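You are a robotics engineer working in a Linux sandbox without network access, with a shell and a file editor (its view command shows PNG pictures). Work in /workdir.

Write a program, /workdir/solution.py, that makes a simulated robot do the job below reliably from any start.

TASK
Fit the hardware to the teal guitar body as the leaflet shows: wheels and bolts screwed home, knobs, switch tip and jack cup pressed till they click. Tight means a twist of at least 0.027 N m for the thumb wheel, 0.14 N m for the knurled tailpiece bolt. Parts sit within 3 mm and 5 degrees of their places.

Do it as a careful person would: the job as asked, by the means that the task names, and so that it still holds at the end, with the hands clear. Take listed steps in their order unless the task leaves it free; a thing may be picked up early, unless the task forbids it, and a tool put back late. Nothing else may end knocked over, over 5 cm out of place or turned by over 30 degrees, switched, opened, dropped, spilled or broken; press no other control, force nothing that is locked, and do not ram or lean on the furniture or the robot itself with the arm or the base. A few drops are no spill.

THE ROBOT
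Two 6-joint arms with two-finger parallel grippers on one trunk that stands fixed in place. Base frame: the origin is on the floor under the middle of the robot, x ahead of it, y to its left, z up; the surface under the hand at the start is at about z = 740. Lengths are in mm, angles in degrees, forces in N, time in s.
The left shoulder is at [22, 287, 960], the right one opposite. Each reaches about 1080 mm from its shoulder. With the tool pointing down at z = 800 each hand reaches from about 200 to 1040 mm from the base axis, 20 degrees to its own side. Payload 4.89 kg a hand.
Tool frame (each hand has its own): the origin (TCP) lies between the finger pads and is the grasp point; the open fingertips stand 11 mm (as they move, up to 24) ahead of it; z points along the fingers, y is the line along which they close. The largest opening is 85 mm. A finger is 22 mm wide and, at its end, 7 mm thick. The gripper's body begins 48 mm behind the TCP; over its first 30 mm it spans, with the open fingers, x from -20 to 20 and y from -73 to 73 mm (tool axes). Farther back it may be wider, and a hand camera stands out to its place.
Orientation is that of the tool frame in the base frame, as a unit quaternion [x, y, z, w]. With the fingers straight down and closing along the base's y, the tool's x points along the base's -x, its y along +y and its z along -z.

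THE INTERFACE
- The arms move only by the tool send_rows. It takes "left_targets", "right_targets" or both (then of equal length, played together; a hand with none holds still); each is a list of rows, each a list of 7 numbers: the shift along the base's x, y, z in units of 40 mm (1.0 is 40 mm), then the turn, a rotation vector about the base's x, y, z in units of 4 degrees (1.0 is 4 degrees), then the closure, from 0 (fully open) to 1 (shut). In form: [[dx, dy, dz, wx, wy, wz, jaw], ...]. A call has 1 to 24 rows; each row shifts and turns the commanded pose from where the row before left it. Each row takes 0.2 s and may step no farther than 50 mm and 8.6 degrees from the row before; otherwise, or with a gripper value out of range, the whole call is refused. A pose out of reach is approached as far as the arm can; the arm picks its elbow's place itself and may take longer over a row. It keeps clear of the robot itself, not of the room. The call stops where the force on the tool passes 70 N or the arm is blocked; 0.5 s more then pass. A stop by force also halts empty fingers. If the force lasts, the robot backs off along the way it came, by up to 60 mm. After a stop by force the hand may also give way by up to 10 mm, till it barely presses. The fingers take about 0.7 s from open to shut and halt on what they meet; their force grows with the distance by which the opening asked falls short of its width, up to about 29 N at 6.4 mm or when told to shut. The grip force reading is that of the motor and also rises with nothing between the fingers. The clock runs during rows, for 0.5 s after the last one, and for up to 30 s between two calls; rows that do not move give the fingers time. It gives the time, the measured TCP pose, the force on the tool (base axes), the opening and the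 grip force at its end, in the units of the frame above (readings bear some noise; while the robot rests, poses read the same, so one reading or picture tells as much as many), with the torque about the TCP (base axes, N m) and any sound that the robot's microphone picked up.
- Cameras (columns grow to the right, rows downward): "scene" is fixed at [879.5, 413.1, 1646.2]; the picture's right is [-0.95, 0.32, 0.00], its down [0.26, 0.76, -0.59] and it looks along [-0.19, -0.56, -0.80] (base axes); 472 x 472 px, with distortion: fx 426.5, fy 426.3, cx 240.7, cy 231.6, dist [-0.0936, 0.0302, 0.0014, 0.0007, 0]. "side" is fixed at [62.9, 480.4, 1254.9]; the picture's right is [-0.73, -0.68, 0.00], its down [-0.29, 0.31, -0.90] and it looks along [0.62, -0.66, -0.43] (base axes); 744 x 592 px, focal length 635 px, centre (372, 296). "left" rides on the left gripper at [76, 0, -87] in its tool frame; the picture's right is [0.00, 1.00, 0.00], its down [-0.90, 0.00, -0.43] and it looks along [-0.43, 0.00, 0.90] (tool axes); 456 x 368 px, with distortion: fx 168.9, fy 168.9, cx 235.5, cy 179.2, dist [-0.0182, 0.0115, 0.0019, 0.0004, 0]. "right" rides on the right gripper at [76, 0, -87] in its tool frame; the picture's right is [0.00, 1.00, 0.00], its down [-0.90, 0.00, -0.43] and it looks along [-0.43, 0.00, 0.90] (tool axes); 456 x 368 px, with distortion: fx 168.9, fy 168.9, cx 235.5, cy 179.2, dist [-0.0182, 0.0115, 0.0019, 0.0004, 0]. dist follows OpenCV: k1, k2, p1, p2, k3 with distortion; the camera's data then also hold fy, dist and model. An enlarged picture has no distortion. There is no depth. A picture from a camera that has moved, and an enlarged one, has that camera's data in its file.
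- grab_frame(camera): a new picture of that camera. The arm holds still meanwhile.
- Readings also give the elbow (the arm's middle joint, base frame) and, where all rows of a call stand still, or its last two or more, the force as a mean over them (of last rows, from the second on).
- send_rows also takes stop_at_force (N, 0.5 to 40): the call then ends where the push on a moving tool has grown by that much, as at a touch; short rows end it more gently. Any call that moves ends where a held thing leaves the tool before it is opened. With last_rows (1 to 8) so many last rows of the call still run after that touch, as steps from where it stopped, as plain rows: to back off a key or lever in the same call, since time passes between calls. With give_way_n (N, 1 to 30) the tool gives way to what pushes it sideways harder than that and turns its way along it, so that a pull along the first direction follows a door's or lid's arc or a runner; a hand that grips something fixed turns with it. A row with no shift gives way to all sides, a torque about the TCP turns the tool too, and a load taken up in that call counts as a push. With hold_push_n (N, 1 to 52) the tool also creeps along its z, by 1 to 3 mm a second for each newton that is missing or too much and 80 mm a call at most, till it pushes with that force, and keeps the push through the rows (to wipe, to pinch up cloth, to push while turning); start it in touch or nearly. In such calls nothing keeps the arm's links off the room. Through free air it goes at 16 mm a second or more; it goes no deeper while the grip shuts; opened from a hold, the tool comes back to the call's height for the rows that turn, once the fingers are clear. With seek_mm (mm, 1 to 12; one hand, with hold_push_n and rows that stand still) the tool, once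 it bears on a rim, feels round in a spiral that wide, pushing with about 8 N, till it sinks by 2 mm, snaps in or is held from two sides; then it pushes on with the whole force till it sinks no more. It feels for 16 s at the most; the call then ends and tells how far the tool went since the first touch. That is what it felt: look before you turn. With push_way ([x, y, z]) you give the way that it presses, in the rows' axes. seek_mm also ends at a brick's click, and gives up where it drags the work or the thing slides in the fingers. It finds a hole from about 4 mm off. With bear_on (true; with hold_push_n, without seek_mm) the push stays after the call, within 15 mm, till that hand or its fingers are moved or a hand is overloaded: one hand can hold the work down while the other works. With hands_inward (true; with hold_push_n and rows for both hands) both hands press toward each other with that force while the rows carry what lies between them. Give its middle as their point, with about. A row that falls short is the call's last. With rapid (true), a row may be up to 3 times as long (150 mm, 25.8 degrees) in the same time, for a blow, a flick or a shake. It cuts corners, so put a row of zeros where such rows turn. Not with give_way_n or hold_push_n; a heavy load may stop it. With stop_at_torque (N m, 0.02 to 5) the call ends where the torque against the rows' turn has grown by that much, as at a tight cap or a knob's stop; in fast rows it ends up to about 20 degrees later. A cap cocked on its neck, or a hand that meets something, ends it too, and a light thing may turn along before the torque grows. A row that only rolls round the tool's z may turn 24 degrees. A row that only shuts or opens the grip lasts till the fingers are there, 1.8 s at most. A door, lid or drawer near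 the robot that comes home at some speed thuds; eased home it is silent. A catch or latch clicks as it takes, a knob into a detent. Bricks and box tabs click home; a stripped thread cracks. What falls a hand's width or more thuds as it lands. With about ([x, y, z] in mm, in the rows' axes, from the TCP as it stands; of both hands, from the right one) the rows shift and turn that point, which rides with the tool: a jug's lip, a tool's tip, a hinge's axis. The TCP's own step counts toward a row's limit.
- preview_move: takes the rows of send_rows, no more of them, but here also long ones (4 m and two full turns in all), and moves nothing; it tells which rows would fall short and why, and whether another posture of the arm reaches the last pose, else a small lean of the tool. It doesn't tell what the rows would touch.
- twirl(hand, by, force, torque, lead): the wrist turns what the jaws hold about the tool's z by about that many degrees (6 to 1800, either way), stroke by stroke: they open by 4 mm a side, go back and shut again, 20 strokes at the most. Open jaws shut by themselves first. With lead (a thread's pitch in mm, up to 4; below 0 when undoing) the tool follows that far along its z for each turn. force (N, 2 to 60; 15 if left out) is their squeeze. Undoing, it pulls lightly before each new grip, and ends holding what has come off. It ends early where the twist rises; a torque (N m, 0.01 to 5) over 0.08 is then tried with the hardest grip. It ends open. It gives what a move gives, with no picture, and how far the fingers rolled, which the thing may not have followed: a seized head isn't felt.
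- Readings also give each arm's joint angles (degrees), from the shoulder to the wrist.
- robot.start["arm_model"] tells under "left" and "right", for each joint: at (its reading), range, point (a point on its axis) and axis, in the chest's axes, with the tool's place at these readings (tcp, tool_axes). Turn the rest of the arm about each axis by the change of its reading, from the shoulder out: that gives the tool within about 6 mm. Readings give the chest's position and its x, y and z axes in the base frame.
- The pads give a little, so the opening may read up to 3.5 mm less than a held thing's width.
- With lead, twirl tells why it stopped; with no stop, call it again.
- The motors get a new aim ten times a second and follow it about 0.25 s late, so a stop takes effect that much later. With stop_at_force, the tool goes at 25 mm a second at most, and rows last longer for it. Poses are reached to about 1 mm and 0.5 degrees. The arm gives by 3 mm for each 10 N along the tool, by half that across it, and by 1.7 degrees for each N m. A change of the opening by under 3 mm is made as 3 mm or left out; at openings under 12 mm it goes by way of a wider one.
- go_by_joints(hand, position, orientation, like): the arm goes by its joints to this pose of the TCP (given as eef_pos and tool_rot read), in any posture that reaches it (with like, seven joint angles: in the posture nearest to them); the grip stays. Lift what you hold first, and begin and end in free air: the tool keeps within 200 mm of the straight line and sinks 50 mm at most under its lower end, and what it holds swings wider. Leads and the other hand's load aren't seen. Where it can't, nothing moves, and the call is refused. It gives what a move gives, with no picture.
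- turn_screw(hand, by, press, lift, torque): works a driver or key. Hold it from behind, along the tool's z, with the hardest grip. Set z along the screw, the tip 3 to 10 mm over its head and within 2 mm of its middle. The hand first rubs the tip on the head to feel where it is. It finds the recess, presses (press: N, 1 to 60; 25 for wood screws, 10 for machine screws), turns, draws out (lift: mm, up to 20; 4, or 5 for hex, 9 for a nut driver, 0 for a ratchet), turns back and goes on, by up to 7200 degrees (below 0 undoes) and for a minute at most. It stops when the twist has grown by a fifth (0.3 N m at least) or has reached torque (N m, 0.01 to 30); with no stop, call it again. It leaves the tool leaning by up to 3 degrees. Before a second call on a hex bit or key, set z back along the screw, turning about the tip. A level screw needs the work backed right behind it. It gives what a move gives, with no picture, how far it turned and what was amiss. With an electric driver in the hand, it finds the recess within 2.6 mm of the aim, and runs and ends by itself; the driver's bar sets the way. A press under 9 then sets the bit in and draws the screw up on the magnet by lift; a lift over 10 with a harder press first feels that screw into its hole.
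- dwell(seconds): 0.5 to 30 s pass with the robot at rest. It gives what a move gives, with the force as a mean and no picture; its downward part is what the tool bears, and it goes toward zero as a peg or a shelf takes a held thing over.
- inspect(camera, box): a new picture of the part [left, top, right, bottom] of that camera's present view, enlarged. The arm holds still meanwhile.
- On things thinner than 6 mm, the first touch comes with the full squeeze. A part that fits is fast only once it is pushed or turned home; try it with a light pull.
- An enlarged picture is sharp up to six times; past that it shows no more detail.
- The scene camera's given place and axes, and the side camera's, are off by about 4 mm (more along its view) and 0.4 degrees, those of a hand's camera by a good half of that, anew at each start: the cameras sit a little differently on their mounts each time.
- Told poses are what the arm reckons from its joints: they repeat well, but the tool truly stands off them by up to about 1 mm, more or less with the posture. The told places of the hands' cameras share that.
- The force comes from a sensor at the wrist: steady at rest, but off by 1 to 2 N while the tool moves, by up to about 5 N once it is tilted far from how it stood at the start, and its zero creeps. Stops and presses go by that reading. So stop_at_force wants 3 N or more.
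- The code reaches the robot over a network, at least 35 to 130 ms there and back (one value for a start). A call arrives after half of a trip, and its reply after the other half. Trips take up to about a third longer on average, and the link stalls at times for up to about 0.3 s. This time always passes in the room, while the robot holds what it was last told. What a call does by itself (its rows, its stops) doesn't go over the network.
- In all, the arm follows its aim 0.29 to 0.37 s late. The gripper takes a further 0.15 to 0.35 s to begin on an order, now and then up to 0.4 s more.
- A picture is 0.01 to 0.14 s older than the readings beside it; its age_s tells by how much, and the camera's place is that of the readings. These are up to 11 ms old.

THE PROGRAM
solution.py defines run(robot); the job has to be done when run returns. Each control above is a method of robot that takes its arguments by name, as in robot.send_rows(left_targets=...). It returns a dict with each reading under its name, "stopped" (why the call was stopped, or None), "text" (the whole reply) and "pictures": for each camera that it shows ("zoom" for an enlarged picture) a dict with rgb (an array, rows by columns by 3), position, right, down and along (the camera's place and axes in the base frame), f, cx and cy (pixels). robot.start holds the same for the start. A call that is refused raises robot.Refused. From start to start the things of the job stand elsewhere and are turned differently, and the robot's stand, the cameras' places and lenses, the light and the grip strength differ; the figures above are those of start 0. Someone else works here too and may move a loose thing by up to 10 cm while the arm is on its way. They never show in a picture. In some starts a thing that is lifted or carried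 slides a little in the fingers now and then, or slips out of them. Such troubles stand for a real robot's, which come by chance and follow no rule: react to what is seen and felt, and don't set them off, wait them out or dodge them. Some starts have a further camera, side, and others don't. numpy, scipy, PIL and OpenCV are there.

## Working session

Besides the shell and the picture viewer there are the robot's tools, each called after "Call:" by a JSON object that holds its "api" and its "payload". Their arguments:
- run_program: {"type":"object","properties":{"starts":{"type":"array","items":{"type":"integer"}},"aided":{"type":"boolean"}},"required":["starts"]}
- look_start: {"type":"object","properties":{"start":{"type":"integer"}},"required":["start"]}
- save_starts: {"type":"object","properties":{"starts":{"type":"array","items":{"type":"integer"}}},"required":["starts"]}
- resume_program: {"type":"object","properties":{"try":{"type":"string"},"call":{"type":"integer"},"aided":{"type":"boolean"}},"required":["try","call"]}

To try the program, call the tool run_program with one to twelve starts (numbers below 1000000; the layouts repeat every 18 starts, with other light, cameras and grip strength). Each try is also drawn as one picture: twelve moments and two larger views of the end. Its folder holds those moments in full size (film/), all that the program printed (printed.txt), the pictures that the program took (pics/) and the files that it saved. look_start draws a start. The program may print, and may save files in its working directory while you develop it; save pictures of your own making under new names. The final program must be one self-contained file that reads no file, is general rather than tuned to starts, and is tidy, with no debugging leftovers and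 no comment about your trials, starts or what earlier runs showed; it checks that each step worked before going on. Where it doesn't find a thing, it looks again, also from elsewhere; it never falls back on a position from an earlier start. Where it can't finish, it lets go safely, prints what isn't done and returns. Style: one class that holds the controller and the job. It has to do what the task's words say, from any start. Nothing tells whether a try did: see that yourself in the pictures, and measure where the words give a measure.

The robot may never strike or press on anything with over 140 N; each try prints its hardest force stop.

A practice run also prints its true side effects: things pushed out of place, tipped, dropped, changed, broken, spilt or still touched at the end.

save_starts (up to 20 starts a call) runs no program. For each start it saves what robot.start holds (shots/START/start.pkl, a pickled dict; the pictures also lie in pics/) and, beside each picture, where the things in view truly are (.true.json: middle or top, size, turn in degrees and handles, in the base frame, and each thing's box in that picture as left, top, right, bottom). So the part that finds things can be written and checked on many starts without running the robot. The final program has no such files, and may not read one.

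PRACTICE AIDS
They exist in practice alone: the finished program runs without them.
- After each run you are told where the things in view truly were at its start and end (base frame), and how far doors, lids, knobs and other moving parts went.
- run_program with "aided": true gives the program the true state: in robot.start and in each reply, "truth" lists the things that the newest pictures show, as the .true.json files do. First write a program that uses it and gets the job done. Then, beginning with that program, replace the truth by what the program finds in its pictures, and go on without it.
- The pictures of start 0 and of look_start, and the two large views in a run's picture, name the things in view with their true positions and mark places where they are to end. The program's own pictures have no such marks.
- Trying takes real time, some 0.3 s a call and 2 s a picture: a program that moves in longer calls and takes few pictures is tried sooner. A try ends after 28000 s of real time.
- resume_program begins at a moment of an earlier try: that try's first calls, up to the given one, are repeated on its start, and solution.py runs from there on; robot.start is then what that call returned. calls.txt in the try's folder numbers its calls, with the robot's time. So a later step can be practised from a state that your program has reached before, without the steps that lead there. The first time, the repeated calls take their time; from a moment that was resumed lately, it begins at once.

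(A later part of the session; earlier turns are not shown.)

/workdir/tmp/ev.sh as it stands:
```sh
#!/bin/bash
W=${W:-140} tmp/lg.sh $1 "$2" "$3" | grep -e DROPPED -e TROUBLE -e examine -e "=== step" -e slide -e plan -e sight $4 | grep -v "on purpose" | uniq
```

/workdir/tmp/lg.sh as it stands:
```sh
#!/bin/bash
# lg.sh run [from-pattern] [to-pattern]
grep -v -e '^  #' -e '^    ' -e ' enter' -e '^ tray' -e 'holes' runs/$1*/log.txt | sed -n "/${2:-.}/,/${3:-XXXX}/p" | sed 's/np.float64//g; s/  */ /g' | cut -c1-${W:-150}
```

Call:
{"api": "run_program", "payload": {"starts": [216,217,219,225,228,229,230,231,232,233,221,223]}}

```text
start 216: the program ran to its end; ended at 1294 s after 742 calls; force stops 0; side effects: none; picture: runs/032_start216/film.png
truly, at the start (base frame, mm): cream pickup middle [913.0, -494.0, 754.0], turned -41.0 degrees; cream pickup middle [796.0, -477.0, 754.0], turned 98.0 degrees; six-saddle bridge middle [513.0, -372.0, 746.0], turned 170.0 degrees; tailpiece middle [630.0, -509.0, 746.0], turned 146.0 degrees; cream switch ring middle [682.0, 145.0, 765.0], turned -90.0 degrees; thumb wheel middle [730.0, 170.0, 766.0], turned -90.0 degrees; knurled tailpiece bolt middle [845.0, 170.0, 758.0], turned -90.0 degrees; orange ribbed knob middle [575.0, 172.0, 748.0], turned -162.0 degrees; black ribbed knob middle [577.0, 100.0, 748.0], turned -2.0 degrees; thumb wheel middle [743.0, 133.0, 758.0], turned -95.0 degrees; knurled tailpiece bolt middle [845.0, 120.0, 758.0], turned -90.0 degrees; orange ribbed knob middle [918.0, 149.0, 748.0], turned 89.0 degrees; black ribbed knob middle [697.0, 211.0, 748.0], turned 80.0 degrees; cream switch tip middle [672.0, 116.0, 761.0], turned 73.0 degrees; jack cup middle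 [785.0, 120.0, 759.0], turned -90.0 degrees; black lead middle [619.0, 316.0, 743.0]
truly, at the end (base frame, mm): cream pickup middle [710.0, -258.0, 783.0], turned -90.0 degrees; cream pickup middle [710.0, -162.0, 783.0], turned 90.0 degrees; six-saddle bridge middle [710.0, -120.0, 799.0], turned 90.0 degrees; tailpiece middle [709.0, -74.0, 791.0], turned -90.0 degrees; cream switch ring middle [793.0, -320.0, 786.0], turned -139.0 degrees; thumb wheel middle [746.0, -120.0, 790.0], turned -89.0 degrees; knurled tailpiece bolt middle [750.0, -74.0, 791.0], turned -108.0 degrees; orange ribbed knob middle [611.0, -140.0, 796.0], turned -165.0 degrees; black ribbed knob middle [624.0, -62.0, 796.0], turned -2.0 degrees; thumb wheel middle [672.0, -120.0, 790.0], turned -124.0 degrees; knurled tailpiece bolt middle [668.0, -74.0, 791.0], turned -109.0 degrees; orange ribbed knob middle [584.0, -95.0, 796.0], turned 89.0 degrees; black ribbed knob middle [597.0, -17.0, 796.0], turned 168.0 degrees; cream switch tip middle [793.0, -320.0, 805.0], turned 156.0 degrees; jack cup middle [664.0, 8.0, 781.0], turned -89.0 degrees; black plug middle [600.0, 409.0, 746.0], turned 129.0 degrees
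T tailpiece the arm was stopped (stopped in 
T tailpiece the arm was stopped (stopped in

start 217: the program ran to its end; ended at 1227 s after 705 calls; force stops 0; side effects: none; picture: runs/032_start217/film.png
truly, at the start (base frame, mm): cream pickup middle [873.0, -621.0, 754.0], turned 106.0 degrees; cream pickup middle [734.0, -644.0, 754.0], turned 8.0 degrees; six-saddle bridge middle [652.0, -620.0, 746.0], turned 119.0 degrees; tailpiece middle [554.0, -608.0, 746.0], turned -44.0 degrees; cream switch ring middle [682.0, -5.0, 765.0], turned -90.0 degrees; thumb wheel middle [730.0, 20.0, 766.0], turned -90.0 degrees; knurled tailpiece bolt middle [845.0, 20.0, 758.0], turned -90.0 degrees; orange ribbed knob middle [609.0, -46.0, 748.0], turned -67.0 degrees; black ribbed knob middle [925.0, 44.0, 748.0], turned -29.0 degrees; thumb wheel middle [730.0, -30.0, 766.0], turned -90.0 degrees; knurled tailpiece bolt middle [845.0, -30.0, 758.0], turned -90.0 degrees; orange ribbed knob middle [592.0, 79.0, 748.0], turned -108.0 degrees; black ribbed knob middle [534.0, -53.0, 748.0], turned 16.0 degrees; cream switch tip middle [784.0, -9.0, 761.0], turned -136.0 degrees; jack cup middle [785.0, -30.0, 759.0], turned -90.0 degrees; black lead middle [619.0, 166.0, 743.0]
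truly, at the end (base frame, mm): cream pickup middle [710.0, -409.0, 783.0], turned 90.0 degrees; cream pickup middle [709.0, -313.0, 783.0], turned 90.0 degrees; six-saddle bridge middle [710.0, -270.0, 799.0], turned 90.0 degrees; tailpiece middle [710.0, -226.0, 791.0], turned -90.0 degrees; cream switch ring middle [793.0, -470.0, 786.0], turned -89.0 degrees; thumb wheel middle [747.0, -270.0, 790.0], turned -89.0 degrees; knurled tailpiece bolt middle [750.0, -224.0, 791.0], turned -108.0 degrees; orange ribbed knob middle [612.0, -291.0, 796.0], turned -69.0 degrees; black ribbed knob middle [597.0, -168.0, 796.0], turned -28.0 degrees; thumb wheel middle [673.0, -271.0, 790.0], turned -90.0 degrees; knurled tailpiece bolt middle [668.0, -225.0, 791.0], turned -100.0 degrees; orange ribbed knob middle [584.0, -246.0, 796.0], turned -105.0 degrees; black ribbed knob middle [624.0, -213.0, 796.0], turned 15.0 degrees; cream switch tip middle [793.0, -470.0, 805.0], turned 75.0 degrees; jack cup middle [664.0, -143.0, 781.0], turned -89.0 degrees; black plug middle [600.0, 259.0, 746.0], turned 129.0 degrees
T switch tip it lies too awkwardly

start 219: the program ran to its end; ended at 1187 s after 670 calls; force stops 0; side effects: none; picture: runs/032_start219/film.png
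truly, at the start (base frame, mm): cream pickup middle [948.0, -608.0, 754.0], turned -87.0 degrees; cream pickup middle [840.0, -591.0, 754.0], turned 150.0 degrees; six-saddle bridge middle [730.0, -600.0, 746.0], turned -150.0 degrees; tailpiece middle [639.0, -585.0, 746.0], turned 4.0 degrees; cream switch ring middle [732.0, 45.0, 765.0], turned -90.0 degrees; thumb wheel middle [780.0, 70.0, 766.0], turned -90.0 degrees; knurled tailpiece bolt middle [895.0, 70.0, 758.0], turned -90.0 degrees; orange ribbed knob middle [620.0, 18.0, 748.0], turned -88.0 degrees; black ribbed knob middle [992.0, 94.0, 748.0], turned 118.0 degrees; thumb wheel middle [780.0, 20.0, 766.0], turned -90.0 degrees; knurled tailpiece bolt middle [895.0, 20.0, 758.0], turned -90.0 degrees; orange ribbed knob middle [630.0, 90.0, 748.0], turned 75.0 degrees; black ribbed knob middle [678.0, 2.0, 748.0], turned -142.0 degrees; cream switch tip middle [763.0, 5.0, 761.0], turned 155.0 degrees; jack cup middle [835.0, 20.0, 759.0], turned -90.0 degrees; black lead middle [669.0, 216.0, 743.0]
truly, at the end (base frame, mm): cream pickup middle [760.0, -358.0, 783.0], turned -90.0 degrees; cream pickup middle [760.0, -261.0, 783.0], turned 90.0 degrees; six-saddle bridge middle [760.0, -219.0, 799.0], turned -90.0 degrees; tailpiece middle [760.0, -173.0, 791.0], turned 90.0 degrees; cream switch ring middle [843.0, -419.0, 786.0], turned -90.0 degrees; thumb wheel middle [797.0, -219.0, 790.0], turned -89.0 degrees; knurled tailpiece bolt middle [801.0, -173.0, 791.0], turned -107.0 degrees; orange ribbed knob middle [662.0, -239.0, 796.0], turned -87.0 degrees; black ribbed knob middle [648.0, -116.0, 796.0], turned 117.0 degrees; thumb wheel middle [723.0, -219.0, 790.0], turned -105.0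 degrees; knurled tailpiece bolt middle [719.0, -173.0, 791.0], turned -105.0 degrees; orange ribbed knob middle [635.0, -194.0, 796.0], turned 76.0 degrees; black ribbed knob middle [675.0, -161.0, 796.0], turned -138.0 degrees; cream switch tip middle [843.0, -419.0, 805.0], turned -156.0 degrees; jack cup middle [715.0, -91.0, 781.0], turned -89.0 degrees; black plug middle [650.0, 309.0, 746.0], turned 129.0 degrees
T switch tip there is no place to set it down

start 225: the program ran to its end; ended at 1224 s after 702 calls; force stops 0; side effects: none; picture: runs/032_start225/film.png
truly, at the start (base frame, mm): cream pickup middle [857.0, -499.0, 754.0], turned -90.0 degrees; cream pickup middle [853.0, -579.0, 754.0], turned 17.0 degrees; six-saddle bridge middle [607.0, -525.0, 746.0], turned -156.0 degrees; tailpiece middle [704.0, -538.0, 746.0], turned -102.0 degrees; cream switch ring middle [732.0, 95.0, 765.0], turned -90.0 degrees; thumb wheel middle [780.0, 120.0, 766.0], turned -90.0 degrees; knurled tailpiece bolt middle [895.0, 120.0, 758.0], turned -90.0 degrees; orange ribbed knob middle [656.0, 111.0, 748.0], turned -147.0 degrees; black ribbed knob middle [588.0, 236.0, 748.0], turned -121.0 degrees; thumb wheel middle [780.0, 70.0, 766.0], turned -90.0 degrees; knurled tailpiece bolt middle [895.0, 70.0, 758.0], turned -90.0 degrees; orange ribbed knob middle [608.0, 111.0, 748.0], turned -20.0 degrees; black ribbed knob middle [564.0, -35.0, 748.0], turned 134.0 degrees; cream switch tip middle [756.0, 136.0, 761.0], turned 0.0 degrees; jack cup middle [835.0, 70.0, 759.0], turned -90.0 degrees; black lead middle [669.0, 266.0, 743.0]
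truly, at the end (base frame, mm): cream pickup middle [759.0, -211.0, 783.0], turned -90.0 degrees; cream pickup middle [760.0, -307.0, 783.0], turned 90.0 degrees; six-saddle bridge middle [759.0, -169.0, 799.0], turned -90.0 degrees; tailpiece middle [759.0, -123.0, 791.0], turned -90.0 degrees; cream switch ring middle [844.0, -369.0, 786.0], turned -90.0 degrees; thumb wheel middle [796.0, -169.0, 790.0], turned -90.0 degrees; knurled tailpiece bolt middle [800.0, -123.0, 791.0], turned -122.0 degrees; orange ribbed knob middle [661.0, -189.0, 796.0], turned -143.0 degrees; black ribbed knob middle [647.0, -66.0, 796.0], turned -122.0 degrees; thumb wheel middle [722.0, -169.0, 790.0], turned -90.0 degrees; knurled tailpiece bolt middle [718.0, -123.0, 791.0], turned -107.0 degrees; orange ribbed knob middle [634.0, -144.0, 796.0], turned -18.0 degrees; black ribbed knob middle [674.0, -111.0, 796.0], turned 134.0 degrees; cream switch tip middle [843.0, -368.0, 805.0], turned 162.0 degrees; jack cup middle [714.0, -41.0, 781.0], turned -90.0 degrees; black plug middle [650.0, 359.0, 746.0], turned 129.0 degrees
T switch tip the fingers met something

start 228: the program ran to its end; ended at 1116 s after 668 calls; force stops 0; side effects: none; picture: runs/032_start228/film.png
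truly, at the start (base frame, mm): cream pickup middle [662.0, -574.0, 754.0], turned -176.0 degrees; cream pickup middle [823.0, -581.0, 754.0], turned 63.0 degrees; six-saddle bridge middle [480.0, -549.0, 746.0], turned -88.0 degrees; tailpiece middle [558.0, -623.0, 746.0], turned 43.0 degrees; cream switch ring middle [582.0, 45.0, 765.0], turned -90.0 degrees; thumb wheel middle [630.0, 70.0, 766.0], turned -90.0 degrees; knurled tailpiece bolt middle [745.0, 70.0, 758.0], turned -90.0 degrees; orange ribbed knob middle [415.0, -78.0, 748.0], turned -98.0 degrees; black ribbed knob middle [413.0, -178.0, 748.0], turned 140.0 degrees; thumb wheel middle [675.0, 62.0, 758.0], turned -79.0 degrees; knurled tailpiece bolt middle [745.0, 20.0, 758.0], turned -90.0 degrees; orange ribbed knob middle [638.0, 133.0, 748.0], turned 75.0 degrees; black ribbed knob middle [517.0, 16.0, 748.0], turned -142.0 degrees; cream switch tip middle [714.0, 51.0, 761.0], turned -101.0 degrees; jack cup middle [685.0, 20.0, 759.0], turned -90.0 degrees; teal guitar body middle [610.0, -273.0, 775.0], turned -90.0 degrees
truly, at the end (base frame, mm): cream pickup middle [610.0, -262.0, 783.0], turned -90.0 degrees; cream pickup middle [609.0, -359.0, 783.0], turned 90.0 degrees; six-saddle bridge middle [609.0, -220.0, 799.0], turned -90.0 degrees; tailpiece middle [609.0, -174.0, 791.0], turned 90.0 degrees; cream switch ring middle [693.0, -420.0, 786.0], turned -90.0 degrees; thumb wheel middle [572.0, -220.0, 790.0], turned -90.0 degrees; knurled tailpiece bolt middle [650.0, -174.0, 791.0], turned -107.0 degrees; orange ribbed knob middle [511.0, -240.0, 796.0], turned -101.0 degrees; black ribbed knob middle [524.0, -162.0, 796.0], turned 137.0 degrees; thumb wheel middle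 [646.0, -220.0, 790.0], turned -95.0 degrees; knurled tailpiece bolt middle [568.0, -174.0, 791.0], turned -108.0 degrees; orange ribbed knob middle [484.0, -196.0, 796.0], turned 74.0 degrees; black ribbed knob middle [497.0, -117.0, 796.0], turned -140.0 degrees; cream switch tip middle [693.0, -420.0, 805.0], turned -161.0 degrees; jack cup middle [564.0, -92.0, 781.0], turned -90.0 degrees; black plug middle [500.0, 309.0, 746.0], turned 129.0 degrees

start 229: the program ran to its end; ended at 1217 s after 707 calls; force stops 0; side effects: none; picture: runs/032_start229/film.png
truly, at the start (base frame, mm): cream pickup middle [628.0, -491.0, 754.0], turned 27.0 degrees; cream pickup middle [957.0, -460.0, 754.0], turned -168.0 degrees; six-saddle bridge middle [530.0, -463.0, 746.0], turned 92.0 degrees; tailpiece middle [504.0, -521.0, 746.0], turned 108.0 degrees; cream switch ring middle [632.0, 145.0, 765.0], turned -90.0 degrees; thumb wheel middle [680.0, 170.0, 766.0], turned -90.0 degrees; knurled tailpiece bolt middle [795.0, 170.0, 758.0], turned -90.0 degrees; orange ribbed knob middle [517.0, 158.0, 748.0], turned -140.0 degrees; black ribbed knob middle [867.0, 181.0, 748.0], turned -76.0 degrees; thumb wheel middle [685.0, 131.0, 763.0], turned -93.0 degrees; knurled tailpiece bolt middle [795.0, 120.0, 758.0], turned -90.0 degrees; orange ribbed knob middle [746.0, 230.0, 748.0], turned 169.0 degrees; black ribbed knob middle [541.0, 227.0, 748.0], turned -41.0 degrees; cream switch tip middle [621.0, 183.0, 761.0], turned -53.0 degrees; jack cup middle [735.0, 120.0, 759.0], turned -90.0 degrees; black lead middle [569.0, 316.0, 743.0]
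truly, at the end (base frame, mm): cream pickup middle [659.0, -161.0, 783.0], turned 90.0 degrees; cream pickup middle [659.0, -257.0, 783.0], turned -90.0 degrees; six-saddle bridge middle [659.0, -119.0, 799.0], turned 90.0 degrees; tailpiece middle [659.0, -73.0, 791.0], turned 90.0 degrees; cream switch ring middle [743.0, -320.0, 786.0], turned -60.0 degrees; thumb wheel middle [697.0, -119.0, 790.0], turned -90.0 degrees; knurled tailpiece bolt middle [700.0, -73.0, 791.0], turned -107.0 degrees; orange ribbed knob middle [562.0, -140.0, 796.0], turned -137.0 degrees; black ribbed knob middle [547.0, -17.0, 796.0], turned -62.0 degrees; thumb wheel middle [623.0, -120.0, 790.0], turned -160.0 degrees; knurled tailpiece bolt middle [618.0, -74.0, 791.0], turned -107.0 degrees; orange ribbed knob middle [534.0, -95.0, 796.0], turned 167.0 degrees; black ribbed knob middle [574.0, -62.0, 796.0], turned -44.0 degrees; cream switch tip middle [743.0, -319.0, 805.0], turned 161.0 degrees; jack cup middle [614.0, 8.0, 781.0], turned -90.0 degrees; black plug middle [550.0, 409.0, 746.0], turned 129.0 degrees

start 230: the program ran to its end; ended at 1225 s after 707 calls; force stops 0; side effects: none; picture: runs/032_start230/film.png
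truly, at the start (base frame, mm): cream pickup middle [803.0, -443.0, 754.0], turned -92.0 degrees; cream pickup middle [843.0, -527.0, 754.0], turned -150.0 degrees; six-saddle bridge middle [926.0, -471.0, 746.0], turned -29.0 degrees; tailpiece middle [669.0, -493.0, 746.0], turned 129.0 degrees; cream switch ring middle [732.0, 145.0, 765.0], turned -90.0 degrees; thumb wheel middle [780.0, 170.0, 766.0], turned -90.0 degrees; knurled tailpiece bolt middle [895.0, 170.0, 758.0], turned -90.0 degrees; orange ribbed knob middle [592.0, 103.0, 748.0], turned -142.0 degrees; black ribbed knob middle [639.0, 169.0, 748.0], turned -138.0 degrees; thumb wheel middle [780.0, 120.0, 766.0], turned -90.0 degrees; knurled tailpiece bolt middle [895.0, 120.0, 758.0], turned -90.0 degrees; orange ribbed knob middle [699.0, 229.0, 748.0], turned -144.0 degrees; black ribbed knob middle [998.0, 113.0, 748.0], turned -92.0 degrees; cream switch tip middle [771.0, 145.0, 761.0], turned 170.0 degrees; jack cup middle [835.0, 120.0, 759.0], turned -90.0 degrees; black lead middle [669.0, 316.0, 743.0]
truly, at the end (base frame, mm): cream pickup middle [760.0, -162.0, 783.0], turned -90.0 degrees; cream pickup middle [760.0, -258.0, 783.0], turned -90.0 degrees; six-saddle bridge middle [759.0, -119.0, 799.0], turned -90.0 degrees; tailpiece middle [759.0, -74.0, 791.0], turned 90.0 degrees; cream switch ring middle [843.0, -320.0, 786.0], turned -90.0 degrees; thumb wheel middle [797.0, -119.0, 790.0], turned -135.0 degrees; knurled tailpiece bolt middle [800.0, -73.0, 791.0], turned -111.0 degrees; orange ribbed knob middle [662.0, -140.0, 796.0], turned -142.0 degrees; black ribbed knob middle [674.0, -62.0, 796.0], turned -136.0 degrees; thumb wheel middle [723.0, -120.0, 790.0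], turned -60.0 degrees; knurled tailpiece bolt middle [718.0, -74.0, 791.0], turned -110.0 degrees; orange ribbed knob middle [635.0, -95.0, 796.0], turned -142.0 degrees; black ribbed knob middle [647.0, -17.0, 796.0], turned -92.0 degrees; cream switch tip middle [843.0, -319.0, 805.0], turned 159.0 degrees; jack cup middle [714.0, 8.0, 781.0], turned -90.0 degrees; black plug middle [650.0, 409.0, 746.0], turned 129.0 degrees

start 231: the program ran to its end; ended at 1117 s after 662 calls; force stops 0; side effects: none; picture: runs/032_start231/film.png
truly, at the start (base frame, mm): cream pickup middle [697.0, -717.0, 754.0], turned -142.0 degrees; cream pickup middle [587.0, -727.0, 754.0], turned 176.0 degrees; six-saddle bridge middle [478.0, -683.0, 746.0], turned 52.0 degrees; tailpiece middle [394.0, -697.0, 746.0], turned 14.0 degrees; cream switch ring middle [532.0, -55.0, 765.0], turned -90.0 degrees; thumb wheel middle [580.0, -30.0, 766.0], turned -90.0 degrees; knurled tailpiece bolt middle [695.0, -30.0, 758.0], turned -90.0 degrees; orange ribbed knob middle [460.0, -81.0, 748.0], turned -99.0 degrees; black ribbed knob middle [753.0, -83.0, 748.0], turned -13.0 degrees; thumb wheel middle [580.0, -80.0, 766.0], turned -90.0 degrees; knurled tailpiece bolt middle [695.0, -80.0, 758.0], turned -90.0 degrees; orange ribbed knob middle [525.0, 28.0, 748.0], turned 95.0 degrees; black ribbed knob middle [415.0, -18.0, 748.0], turned -92.0 degrees; cream switch tip middle [558.0, -85.0, 761.0], turned 79.0 degrees; jack cup middle [635.0, -80.0, 759.0], turned -90.0 degrees; teal guitar body middle [560.0, -372.0, 775.0], turned -90.0 degrees
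truly, at the end (base frame, mm): cream pickup middle [560.0, -458.0, 783.0], turned -90.0 degrees; cream pickup middle [559.0, -362.0, 783.0], turned -90.0 degrees; six-saddle bridge middle [559.0, -320.0, 799.0], turned 90.0 degrees; tailpiece middle [559.0, -274.0, 791.0], turned 90.0 degrees; cream switch ring middle [643.0, -520.0, 786.0], turned -76.0 degrees; thumb wheel middle [596.0, -320.0, 790.0], turned -90.0 degrees; knurled tailpiece bolt middle [600.0, -274.0, 791.0], turned -106.0 degrees; orange ribbed knob middle [461.0, -340.0, 796.0], turned -102.0 degrees; black ribbed knob middle [447.0, -217.0, 796.0], turned -14.0 degrees; thumb wheel middle [522.0, -320.0, 790.0], turned -90.0 degrees; knurled tailpiece bolt middle [518.0, -274.0, 791.0], turned -107.0 degrees; orange ribbed knob middle [434.0, -295.0, 796.0], turned 96.0 degrees; black ribbed knob middle [474.0, -262.0, 796.0], turned -93.0 degrees; cream switch tip middle [643.0, -520.0, 805.0], turned -173.0 degrees; jack cup middle [514.0, -192.0, 781.0], turned -90.0 degrees; teal guitar body middle [559.0, -373.0, 775.0], turned -90.0 degrees

start 232: the program ran to its end; ended at 1263 s after 747 calls; force stops 0; side effects: none; picture: runs/032_start232/film.png
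truly, at the start (base frame, mm): cream pickup middle [738.0, -464.0, 754.0], turned -125.0 degrees; cream pickup middle [885.0, -481.0, 754.0], turned 114.0 degrees; six-saddle bridge middle [569.0, -438.0, 746.0], turned -93.0 degrees; tailpiece middle [547.0, -511.0, 746.0], turned -61.0 degrees; cream switch ring middle [632.0, 145.0, 765.0], turned -90.0 degrees; thumb wheel middle [680.0, 170.0, 766.0], turned -90.0 degrees; knurled tailpiece bolt middle [795.0, 170.0, 758.0], turned -90.0 degrees; orange ribbed knob middle [588.0, 217.0, 748.0], turned -112.0 degrees; black ribbed knob middle [504.0, 246.0, 748.0], turned 142.0 degrees; thumb wheel middle [692.0, 132.0, 758.0], turned -96.0 degrees; knurled tailpiece bolt middle [795.0, 120.0, 758.0], turned -90.0 degrees; orange ribbed knob middle [710.0, 253.0, 748.0], turned -114.0 degrees; black ribbed knob middle [501.0, 118.0, 748.0], turned 18.0 degrees; cream switch tip middle [650.0, 74.0, 745.0], turned -10.0 degrees; jack cup middle [735.0, 120.0, 759.0], turned -90.0 degrees; black lead middle [669.0, 316.0, 743.0]
truly, at the end (base frame, mm): cream pickup middle [659.0, -162.0, 783.0], turned -89.0 degrees; cream pickup middle [660.0, -258.0, 783.0], turned 90.0 degrees; six-saddle bridge middle [659.0, -120.0, 799.0], turned -90.0 degrees; tailpiece middle [659.0, -75.0, 791.0], turned -90.0 degrees; cream switch ring middle [743.0, -320.0, 786.0], turned -89.0 degrees; thumb wheel middle [696.0, -120.0, 790.0], turned -89.0 degrees; knurled tailpiece bolt middle [700.0, -74.0, 791.0], turned -117.0 degrees; orange ribbed knob middle [561.0, -140.0, 796.0], turned -109.0 degrees; black ribbed knob middle [547.0, -17.0, 796.0], turned 139.0 degrees; thumb wheel middle [622.0, -120.0, 790.0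], turned -127.0 degrees; knurled tailpiece bolt middle [618.0, -74.0, 791.0], turned -101.0 degrees; orange ribbed knob middle [534.0, -95.0, 796.0], turned -111.0 degrees; black ribbed knob middle [574.0, -62.0, 796.0], turned 16.0 degrees; cream switch tip middle [743.0, -320.0, 805.0], turned -160.0 degrees; jack cup middle [614.0, 8.0, 781.0], turned -89.0 degrees; black plug middle [550.0, 409.0, 746.0], turned 129.0 degrees
T bridge the arm was stopped (stopped in 
T tailpiece the arm was stopped (stopped in

start 233: the program ran to its end; ended at 2057 s after 892 calls; force stops 0; side effects: none; picture: runs/032_start233/film.png
truly, at the start (base frame, mm): cream pickup middle [878.0, -349.0, 754.0], turned -86.0 degrees; cream pickup middle [692.0, -488.0, 754.0], turned 52.0 degrees; six-saddle bridge middle [861.0, -504.0, 746.0], turned 115.0 degrees; tailpiece middle [548.0, -524.0, 746.0], turned -138.0 degrees; cream switch ring middle [582.0, 145.0, 765.0], turned -90.0 degrees; thumb wheel middle [630.0, 170.0, 766.0], turned -90.0 degrees; knurled tailpiece bolt middle [745.0, 170.0, 758.0], turned -90.0 degrees; orange ribbed knob middle [513.0, 151.0, 748.0], turned -3.0 degrees; black ribbed knob middle [470.0, 270.0, 748.0], turned 9.0 degrees; thumb wheel middle [643.0, 132.0, 758.0], turned -92.0 degrees; knurled tailpiece bolt middle [745.0, 120.0, 758.0], turned -90.0 degrees; orange ribbed knob middle [521.0, 225.0, 748.0], turned -160.0 degrees; black ribbed knob middle [615.0, 223.0, 748.0], turned 47.0 degrees; cream switch tip middle [611.0, 140.0, 761.0], turned -154.0 degrees; jack cup middle [685.0, 120.0, 759.0], turned -90.0 degrees; teal guitar body middle [610.0, -172.0, 775.0], turned -90.0 degrees
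truly, at the end (base frame, mm): cream pickup middle [610.0, -162.0, 783.0], turned -90.0 degrees; cream pickup middle [610.0, -258.0, 783.0], turned 90.0 degrees; six-saddle bridge middle [861.0, -504.0, 746.0], turned 115.0 degrees; tailpiece middle [548.0, -524.0, 746.0], turned -138.0 degrees; cream switch ring middle [582.0, 145.0, 765.0], turned -90.0 degrees; thumb wheel middle [647.0, -120.0, 790.0], turned -89.0 degrees; knurled tailpiece bolt middle [745.0, 170.0, 758.0], turned -90.0 degrees; orange ribbed knob middle [513.0, 151.0, 748.0], turned -3.0 degrees; black ribbed knob middle [470.0, 270.0, 748.0], turned 9.0 degrees; thumb wheel middle [573.0, -120.0, 790.0], turned -123.0 degrees; knurled tailpiece bolt middle [745.0, 120.0, 758.0], turned -90.0 degrees; orange ribbed knob middle [521.0, 225.0, 748.0], turned -160.0 degrees; black ribbed knob middle [615.0, 223.0, 748.0], turned 47.0 degrees; cream switch tip middle [611.0, 140.0, 761.0], turned -154.0 degrees; jack cup middle [685.0, 120.0, 759.0], turned -90.0 degrees; black plug middle [500.0, 409.0, 746.0], turned 129.0 degrees
T pickup it is no longer there
T bridge it is no longer there
T bridge it is nowhere to be seen
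T bridge it is nowhere to be seen
T bridge it is nowhere to be seen
T bridge it is nowhere to be seen
stop after 4

start 221: the program ran to its end; ended at 1240 s after 737 calls; force stops 0; side effects: none; picture: runs/032_start221/film.png
truly, at the start (base frame, mm): cream pickup middle [811.0, -546.0, 754.0], turned 80.0 degrees; cream pickup middle [651.0, -548.0, 754.0], turned 24.0 degrees; six-saddle bridge middle [551.0, -530.0, 746.0], turned 94.0 degrees; tailpiece middle [479.0, -594.0, 746.0], turned -53.0 degrees; cream switch ring middle [582.0, 95.0, 765.0], turned -90.0 degrees; thumb wheel middle [630.0, 120.0, 766.0], turned -90.0 degrees; knurled tailpiece bolt middle [745.0, 120.0, 758.0], turned -90.0 degrees; orange ribbed knob middle [443.0, 159.0, 748.0], turned -6.0 degrees; black ribbed knob middle [515.0, 162.0, 748.0], turned -138.0 degrees; thumb wheel middle [630.0, 70.0, 766.0], turned -90.0 degrees; knurled tailpiece bolt middle [745.0, 70.0, 758.0], turned -90.0 degrees; orange ribbed knob middle [415.0, -99.0, 748.0], turned 130.0 degrees; black ribbed knob middle [453.0, 47.0, 748.0], turned -26.0 degrees; cream switch tip middle [597.0, 51.0, 761.0], turned -57.0 degrees; jack cup middle [685.0, 70.0, 759.0], turned -90.0 degrees; teal guitar body middle [610.0, -222.0, 775.0], turned -90.0 degrees
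truly, at the end (base frame, mm): cream pickup middle [610.0, -308.0, 783.0], turned 90.0 degrees; cream pickup middle [610.0, -212.0, 783.0], turned 90.0 degrees; six-saddle bridge middle [610.0, -170.0, 799.0], turned 90.0 degrees; tailpiece middle [610.0, -124.0, 791.0], turned -90.0 degrees; cream switch ring middle [693.0, -369.0, 786.0], turned -90.0 degrees; thumb wheel middle [647.0, -170.0, 790.0], turned -90.0 degrees; knurled tailpiece bolt middle [651.0, -124.0, 791.0], turned -108.0 degrees; orange ribbed knob middle [485.0, -145.0, 796.0], turned -7.0 degrees; black ribbed knob middle [497.0, -67.0, 796.0], turned -137.0 degrees; thumb wheel middle [573.0, -170.0, 790.0], turned -89.0 degrees; knurled tailpiece bolt middle [569.0, -124.0, 791.0], turned -108.0 degrees; orange ribbed knob middle [512.0, -190.0, 796.0], turned 133.0 degrees; black ribbed knob middle [525.0, -112.0, 796.0], turned -24.0 degrees; cream switch tip middle [693.0, -370.0, 805.0], turned 161.0 degrees; jack cup middle [564.0, -42.0, 781.0], turned -89.0 degrees; black plug middle [500.0, 359.0, 746.0], turned 129.0 degrees
T bridge the arm was stopped (stopped in

start 223: the program ran to its end; ended at 1310 s after 760 calls; force stops 0; side effects: none; picture: runs/032_start223/film.png
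truly, at the start (base frame, mm): cream pickup middle [946.0, -520.0, 754.0], turned -149.0 degrees; cream pickup middle [781.0, -653.0, 754.0], turned 98.0 degrees; six-saddle bridge middle [556.0, -607.0, 746.0], turned 55.0 degrees; tailpiece middle [597.0, -698.0, 746.0], turned 117.0 degrees; cream switch ring middle [682.0, -5.0, 765.0], turned -90.0 degrees; thumb wheel middle [730.0, 20.0, 766.0], turned -90.0 degrees; knurled tailpiece bolt middle [845.0, 20.0, 758.0], turned -90.0 degrees; orange ribbed knob middle [516.0, -31.0, 748.0], turned -88.0 degrees; black ribbed knob middle [887.0, 71.0, 748.0], turned 117.0 degrees; thumb wheel middle [730.0, -30.0, 766.0], turned -90.0 degrees; knurled tailpiece bolt middle [845.0, -30.0, 758.0], turned -90.0 degrees; orange ribbed knob middle [545.0, 124.0, 748.0], turned -102.0 degrees; black ribbed knob middle [604.0, 49.0, 748.0], turned 150.0 degrees; cream switch tip middle [805.0, 18.0, 761.0], turned -112.0 degrees; jack cup middle [785.0, -30.0, 759.0], turned -90.0 degrees; black lead middle [619.0, 166.0, 743.0]
truly, at the end (base frame, mm): cream pickup middle [709.0, -312.0, 783.0], turned -90.0 degrees; cream pickup middle [710.0, -408.0, 783.0], turned 91.0 degrees; six-saddle bridge middle [709.0, -270.0, 799.0], turned 90.0 degrees; tailpiece middle [709.0, -224.0, 791.0], turned 90.0 degrees; cream switch ring middle [793.0, -470.0, 786.0], turned -89.0 degrees; thumb wheel middle [746.0, -270.0, 790.0], turned -90.0 degrees; knurled tailpiece bolt middle [750.0, -224.0, 791.0], turned -105.0 degrees; orange ribbed knob middle [611.0, -290.0, 796.0], turned -87.0 degrees; black ribbed knob middle [597.0, -167.0, 796.0], turned 117.0 degrees; thumb wheel middle [672.0, -270.0, 790.0], turned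 -89.0 degrees; knurled tailpiece bolt middle [668.0, -224.0, 791.0], turned -107.0 degrees; orange ribbed knob middle [584.0, -245.0, 796.0], turned -104.0 degrees; black ribbed knob middle [624.0, -212.0, 796.0], turned 150.0 degrees; cream switch tip middle [793.0, -470.0, 805.0], turned 153.0 degrees; jack cup middle [664.0, -142.0, 781.0], turned -90.0 degrees; black plug middle [600.0, 259.0, 746.0], turned 129.0 degrees
T pickup the arm was stopped (stopped in 
T thumb wheel it is not home
```

```bash
cd /workdir; tmp/ev.sh 032_start233 | cut -c1-200 | head -150
```

```text
 === step pickup 0 call 52
 plan right [ 3.33 -20. 0. ] [ 872.72 -348.98 779.77] 49.0 True 0.0
[15] sight pickup [-14.66 -2.13 -0.03] 0.0 0.12
 TROUBLE it is no longer there
 === step pickup 1 call 55
[20] examine pickup [ 846.58 -390.32 754.02] 0.0 0.89 0.93 1.91
 plan right [ 3.57 -0. 0. ] [ 846.58 -390.32 777.32] 49.0 True 0.0
[21] sight pickup [-0.02 0.05 0.28] 0.0 0.94
 === step pickup 0 call 84
 plan right [-38.65 -35. -0. ] [ 689.2 -485.63 768.29] 49.0 False 0.0
[25] sight pickup [ 0.77 -1.03 0.57] 0.0 0.94
 plan right [-0.23 0. 0. ] [654.78 -11.65 822.4 ] 49.0 True 0.0
[27] sight pickup [ 0.52 -0.01 0.1 ] 0.0 0.97
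 === step thumb wheel 0 call 112
 plan right [30. -0. -0.] [642.75 132.54 780.32] 34.0 True 0.0
[31] sight thumb wheel [ 0.43 -0.09 0.25] 0.0 0.83
 === step thumb wheel 0 call 201
 plan right [0. 0. 0.] [629.7 170.95 788.36] 34.0 True 0.0
[36] sight thumb wheel [-0.07 0.13 0.21] 0.0 0.78
 === step bridge 0 call 290
[43] examine bridge [ 601.69 -277.99 806.06] 160.73 0.14 0.53 1.08
[45] examine bridge [ 444.32 -246.3 755.04] 162.54 0.0 0.48 1.06
[47] examine bridge [ 443.55 -274.3 758.14] 162.88 0.0 0.5 1.04
[50] examine bridge [ 771.01 -250.46 751.67] 166.77 0.0 0.45 1.02
[52] examine bridge [ 771.57 -272.72 749.66] 166.86 0.0 0.47 1.0
[59] examine bridge [769.55 15.75 757.05] 166.6 0.12 0.58 1.12
[61] examine bridge [ 771.5 -222.51 750.62] 166.65 0.0 0.42 0.93
[64] examine bridge [452.78 570.11 746.41] 90.0 0.01 0.42 1.09
[66] examine bridge [456.44 509.58 749.55] 169.22 0.32 0.6 0.92
[68] examine bridge [476.73 537.92 746.31] 140.0 0.15 0.51 0.78
[71] examine bridge [828.27 470.12 745.36] 170.03 0.15 0.66 1.16
[73] examine bridge [610.36 467.26 755.14] 107.17 0.0 0.37 1.01
[75] examine bridge [869.69 417.89 775.48] 132.57 0.0 0.0 0.77
 plan left [89.84 -0.67 -9.18] [452.89 478.24 770.62] 27.0 False 118.0
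[77] sight bridge [ 4.28 11.3 -4.58] 140.0 0.46
 plan left [89.71 0. 0. ] [463.86 520.22 769.85] 49.43 False 180.0
[78] sight bridge [-1.18 3.71 -0. ] 140.0 0.31
 TROUBLE it is no longer there
 === step bridge 1 call 402
[83] examine bridge [452.63 623.98 746.45] 90.0 0.01 0.41 1.33
[85] examine bridge [452.77 609.36 746.4 ] 90.0 0.01 0.45 1.08
[88] examine bridge [476.75 531.97 746.48] 90.0 0.02 0.5 1.13
[90] examine bridge [456.06 512.97 753.12] 170.7 0.1 0.6 0.99
[93] examine bridge [850.02 567.76 750.81] 166.03 0.01 0.64 1.12
[95] examine bridge [891.27 412.45 774.93] 99.09 0.14 0.0 0.99
[97] examine bridge [610.87 470.52 748.04] 116.77 0.0 0.36 0.97
[100] examine bridge [387.78 309.5 766.44] 26.57 0.01 0.47 0.95
[102] examine bridge [399.5 268.6 746.05] 170.45 0.0 0.54 0.91
[108] examine bridge [769.73 15.88 756.88] 166.73 0.12 0.57 1.21
[111] examine bridge [ 483.94 -401.05 748.94] 124.02 0.3 0.38 1.02
[113] examine bridge [ 445.05 -362.92 749.83] 171.34 0.19 0.51 1.01
[115] examine bridge [ 605.06 -273.57 800.28] 105.85 0.18 0.42 0.82
[118] examine bridge [ 768.57 -245.09 763.47] 149.83 0.01 0.56 1.01
 TROUBLE it is nowhere to be seen
 === step bridge 2 call 521
[124] examine bridge [452.5 623.06 746.43] 90.0 0.01 0.45 1.32
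[126] examine bridge [452.62 610.79 746.37] 90.0 0.01 0.45 1.22
[129] examine bridge [476.85 537.74 746.47] 90.0 0.12 0.49 1.08
[131] examine bridge [452.8 510.07 746.49] 90.0 0.13 0.4 0.98
[133] examine bridge [398.79 452.79 749.2 ] 80.29 0.0 0.49 0.97
[136] examine bridge [865.15 470.72 746.06] 140.0 0.01 0.47 1.19
[138] examine bridge [614.91 467.42 754.88] 106.86 0.0 0.41 1.05
[140] examine bridge [853.58 573.27 745.02] 170.4 0.01 0.64 1.02
[143] examine bridge [444.7 13.29 751.46] 170.9 0.14 0.56 0.95
[147] examine bridge [620.38 58.71 778.89] 178.93 0.0 0.34 0.92
[151] examine bridge [769.87 15.69 754.79] 166.36 0.12 0.47 1.17
[154] examine bridge [ 596.29 -285.08 791.03] 149.8 0.0 0.39 1.0
[156] examine bridge [ 604.88 -273.71 800.65] 105.79 0.19 0.42 0.8
[159] examine bridge [ 771.64 -245.75 749.47] 166.63 0.0 0.48 1.03
[161] examine bridge [ 771.49 -273.71 750.64] 166.69 0.0 0.44 1.01
 TROUBLE it is nowhere to be seen
 === step bridge 3 call 642
[167] examine bridge [455.2 633.02 757.52] 162.65 0.0 0.61 1.3
[169] examine bridge [452.73 604.26 746.39] 90.0 0.01 0.44 1.22
[172] examine bridge [476.91 532.01 746.46] 90.0 0.02 0.49 1.12
[174] examine bridge [452.82 556.81 746.4 ] 90.0 0.01 0.41 1.01
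[176] examine bridge [452.82 508.62 746.36] 90.0 0.17 0.44 0.93
[179] examine bridge [864.13 453.72 747.38] 168.77 0.18 0.63 1.19
[181] examine bridge [853.23 564.09 749.45] 169.27 0.02 0.61 1.04
[183] examine bridge [605.87 470.85 747.59] 118.15 0.0 0.38 0.99
[188] examine bridge [616.65 56.71 769.38] 73.69 0.0 0.42 0.97
[192] examine bridge [770.22 15.77 753.81] 165.93 0.12 0.55 1.14
[194] examine bridge [ 771.85 -213.36 747.9 ] 166.74 0.0 0.47 0.99
[197] examine bridge [ 445.4 -264.98 747.44] 172.44 0.0 0.47 1.01
[199] examine bridge [ 595.9 -285.01 790.86] 149.77 0.0 0.39 1.0
[201] examine bridge [ 605.02 -273.76 800.33] 105.83 0.19 0.42 0.8
[204] examine bridge [ 771.99 -243.32 748.18] 166.77 0.0 0.54 1.02
[206] examine bridge [ 771.59 -266.82 749.18] 103.17 0.0 0.47 0.99
 TROUBLE it is nowhere to be seen
 === step bridge 4 call 767
[212] examine bridge [455.24 631.88 757.67] 163.63 0.0 0.6 1.29
[214] examine bridge [452.69 607.79 746.44] 90.0 0.01 0.44 1.02
[217] examine bridge [452.56 540.4 746.4 ] 90.0 0.01 0.45 0.96
[219] examine bridge [452.83 508.59 746.33] 90.0 0.18 0.41 0.92
[221] examine bridge [476.91 537.95 746.29] 140.0 0.13 0.49 0.81
[224] examine bridge [865.02 470.95 746.28] 140.0 0.01 0.48 1.2
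[226] examine bridge [852.75 581.79 744.53] 170.62 0.01 0.65 1.1
[228] examine bridge [609.12 467.18 755.32] 106.97 0.0 0.39 0.99
[231] examine bridge [391.74 302.56 746.57] 169.1 0.01 0.55 0.86
[235] examine bridge [618.13 56.89 769.21] 73.63 0.0 0.41 0.93
[238] examine bridge [444.79 14. 749.16] 171.15 0.11 0.55 1.0
[241] examine bridge [769.57 16.24 757.31] 166.38 0.11 0.51 1.19
[244] examine bridge [ 603.56 -276.88 803.91] 87.34 0.06 0.3 1.01
[246] examine bridge [ 604.96 -273.69 800.36] 105.85 0.18 0.43 0.79
[249] examine bridge [ 771.54 -273.04 749.61] 166.97 0.0 0.48 1.04
[251] examine bridge [ 771.3 -244.13 751.55] 166.65 0.0 0.44 1.03
 TROUBLE it is nowhere to be seen
```

View /workdir/runs/032_start233/film.png

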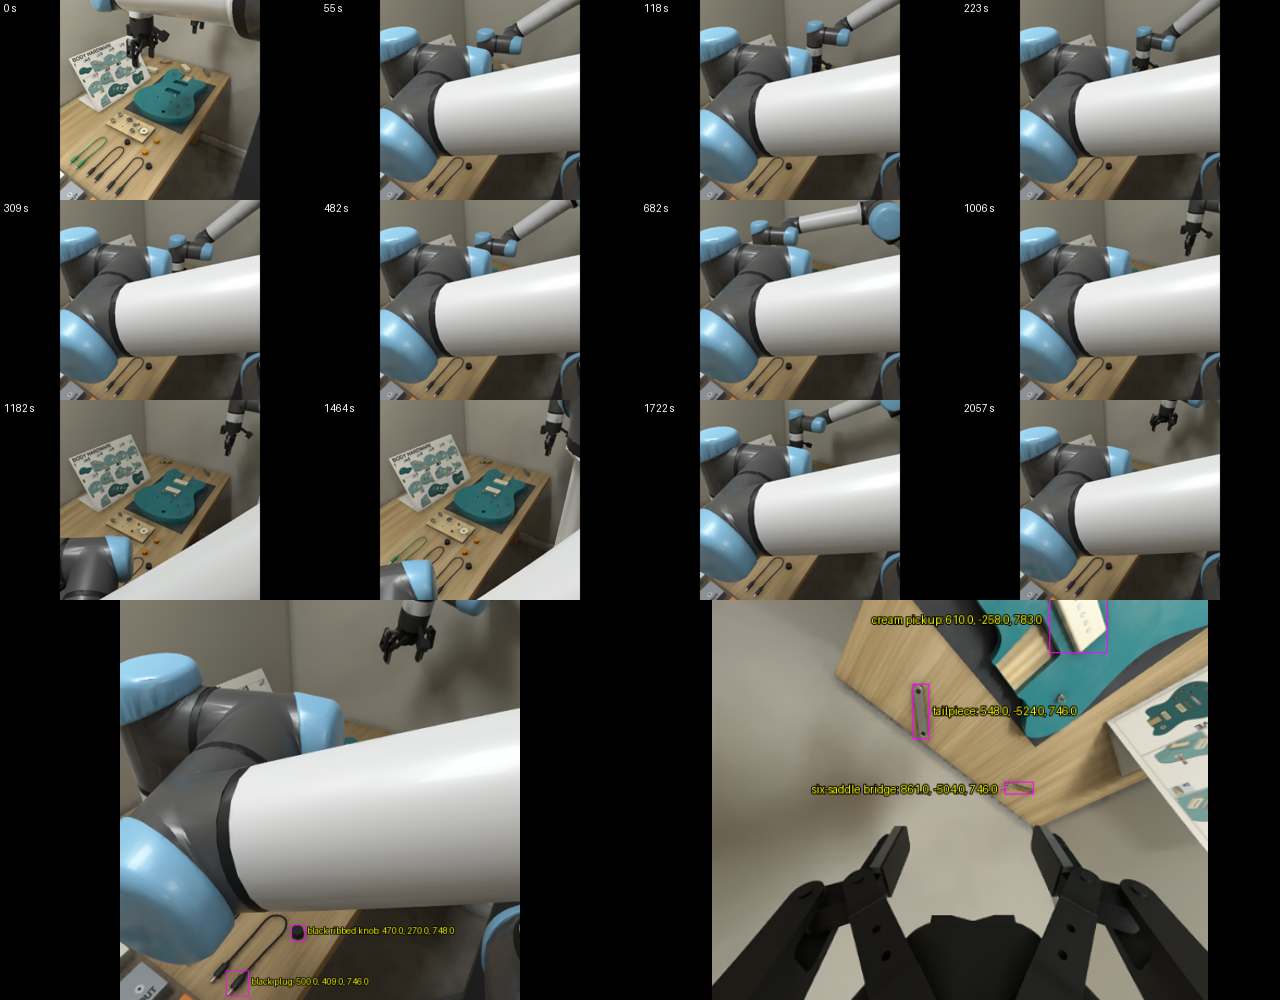

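```bash
cd /workdir; tmp/lg.sh 032_start233 | grep -v "^ *#" | head -40 | cut -c1-160; cat tmp/shots.py | head -40; python tmp/shots.py 032_start233 2 1 10 11
```

```text
 glimpse [606. -70.67] 0.0 0.95
[0] body [ 6.02 -2.76 -4.14] 0.08 0.81 0.84
[1] bounds [848. -56.] -6.0 0.82 -574.0 0.81
 calibrate left 4 [ 0.76 1.03 -1.39 0.08 0.09 0.08 -2.14 -0.07 -0.37] 0.25
 calibrate right 4 [-1.31 -1.26 -5.98 -0.11 0.09 0.38 -0. -0.23 0.05] 0.3
[10] survey [ 488.29 -443.21 740. ]
[11] survey [ 798.29 -444.55 740. ]
[12] survey [640.83 146.14 740. ]
[13] survey [460.66 106.91 740. ]
[14] survey [810.66 105.41 740. ]
 === step pickup 0 call 52
 plan right [ 3.33 -20. 0. ] [ 872.72 -348.98 779.77] 49.0 True 0.0
[15] sight pickup [-14.66 -2.13 -0.03] 0.0 0.12
 TROUBLE it is no longer there
 === step pickup 1 call 55
[16] body [-0.35 0.26 0.64] -0.23 0.82 0.85
[17] on site pickup [ -3.62 -0.22 -18.56] -0.01 0.48
[18] survey [ 878.1 -348.67 740. ]
[20] examine pickup [ 846.58 -390.32 754.02] 0.0 0.89 0.93 1.91
 plan right [ 3.57 -0. 0. ] [ 846.58 -390.32 777.32] 49.0 True 0.0
[21] sight pickup [-0.02 0.05 0.28] 0.0 0.94
[22] hold pickup [ 0.07 0.03 -0.33] [ 0.35 0.49 -0. ] 0.95
[23] site [ 0.72 -0.16 0.11] 0.04 0.96
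 foot pickup -2.02
 foot again pickup -12.82
[24] on site pickup [ 0.87 0.04 -15.87] 0.06 0.92
 === step pickup 0 call 84
 plan right [-38.65 -35. -0. ] [ 689.2 -485.63 768.29] 49.0 False 0.0
[25] sight pickup [ 0.77 -1.03 0.57] 0.0 0.94
[26] hold pickup [ 0.23 0.09 -0.09] [-0.16 -0.37 -0.16] 0.81
 plan right [-0.23 0. 0. ] [654.78 -11.65 822.4 ] 49.0 True 0.0
[27] sight pickup [ 0.52 -0.01 0.1 ] 0.0 0.97
[28] hold pickup [-0.3 0.01 0.08] [-0.17 -0.4 -0.14] 0.95
[29] site [ 0.98 -0.36 0.24] 0.05 0.95
 foot pickup -13.62
[30] on site pickup [ 1.4 -0.65 -16. ] -0.15 0.95
 === step thumb wheel 0 call 112
 plan right [30. -0. -0.] [642.75 132.54 780.32] 34.0 True 0.0
[31] sight thumb wheel [ 0.43 -0.09 0.25] 0.0 0.83
[32] hold thumb wheel [ 0.13 0.01 -0.07] [ 0.29 -0.13 0. ] 0.82
exec(open('/workdir/tmp/lib.py').read())
TOP_HOLE = shape([], [(dot(), 4.5, 13)], 0.5)
def load(d): return pickle.load(open(glob.glob(f'runs/{d}*/shots.pkl')[0],'rb'))
def view_of(e): return make_view(dict(rgb=e['rgb'],f=e['focal'],cx=e['centre'][0],cy=e['centre'][1]),e['pose'],e['screens'])
if __name__=='__main__':
    S=load(sys.argv[1]); n=int(sys.argv[2]); k=float(sys.argv[3]); ids=[]
    for a in sys.argv[4:] or ['0-999']:
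        if a[0].isdigit(): b=a.split('-'); ids+=[i for i in range(int(b[0]),int(b[-1])+1) if i<len(S)]
        else: ids+=[i for i,e in enumerate(S) if a in e['name']]
    ims=[]
    for i in ids:
        e=S[i]; v=view_of(e); im=cv2.resize(v.rgb,None,fx=k,fy=k,interpolation=cv2.INTER_CUBIC)
        for m,p in e['fits']: draw(v,globals()[m],p,im,k)
        cv2.putText(im,f"{i} {e['name']}",(3,14),0,.5,(255,255,0),1); ims.append(im)
    sheet(ims,'tmp/a.png',n)
```

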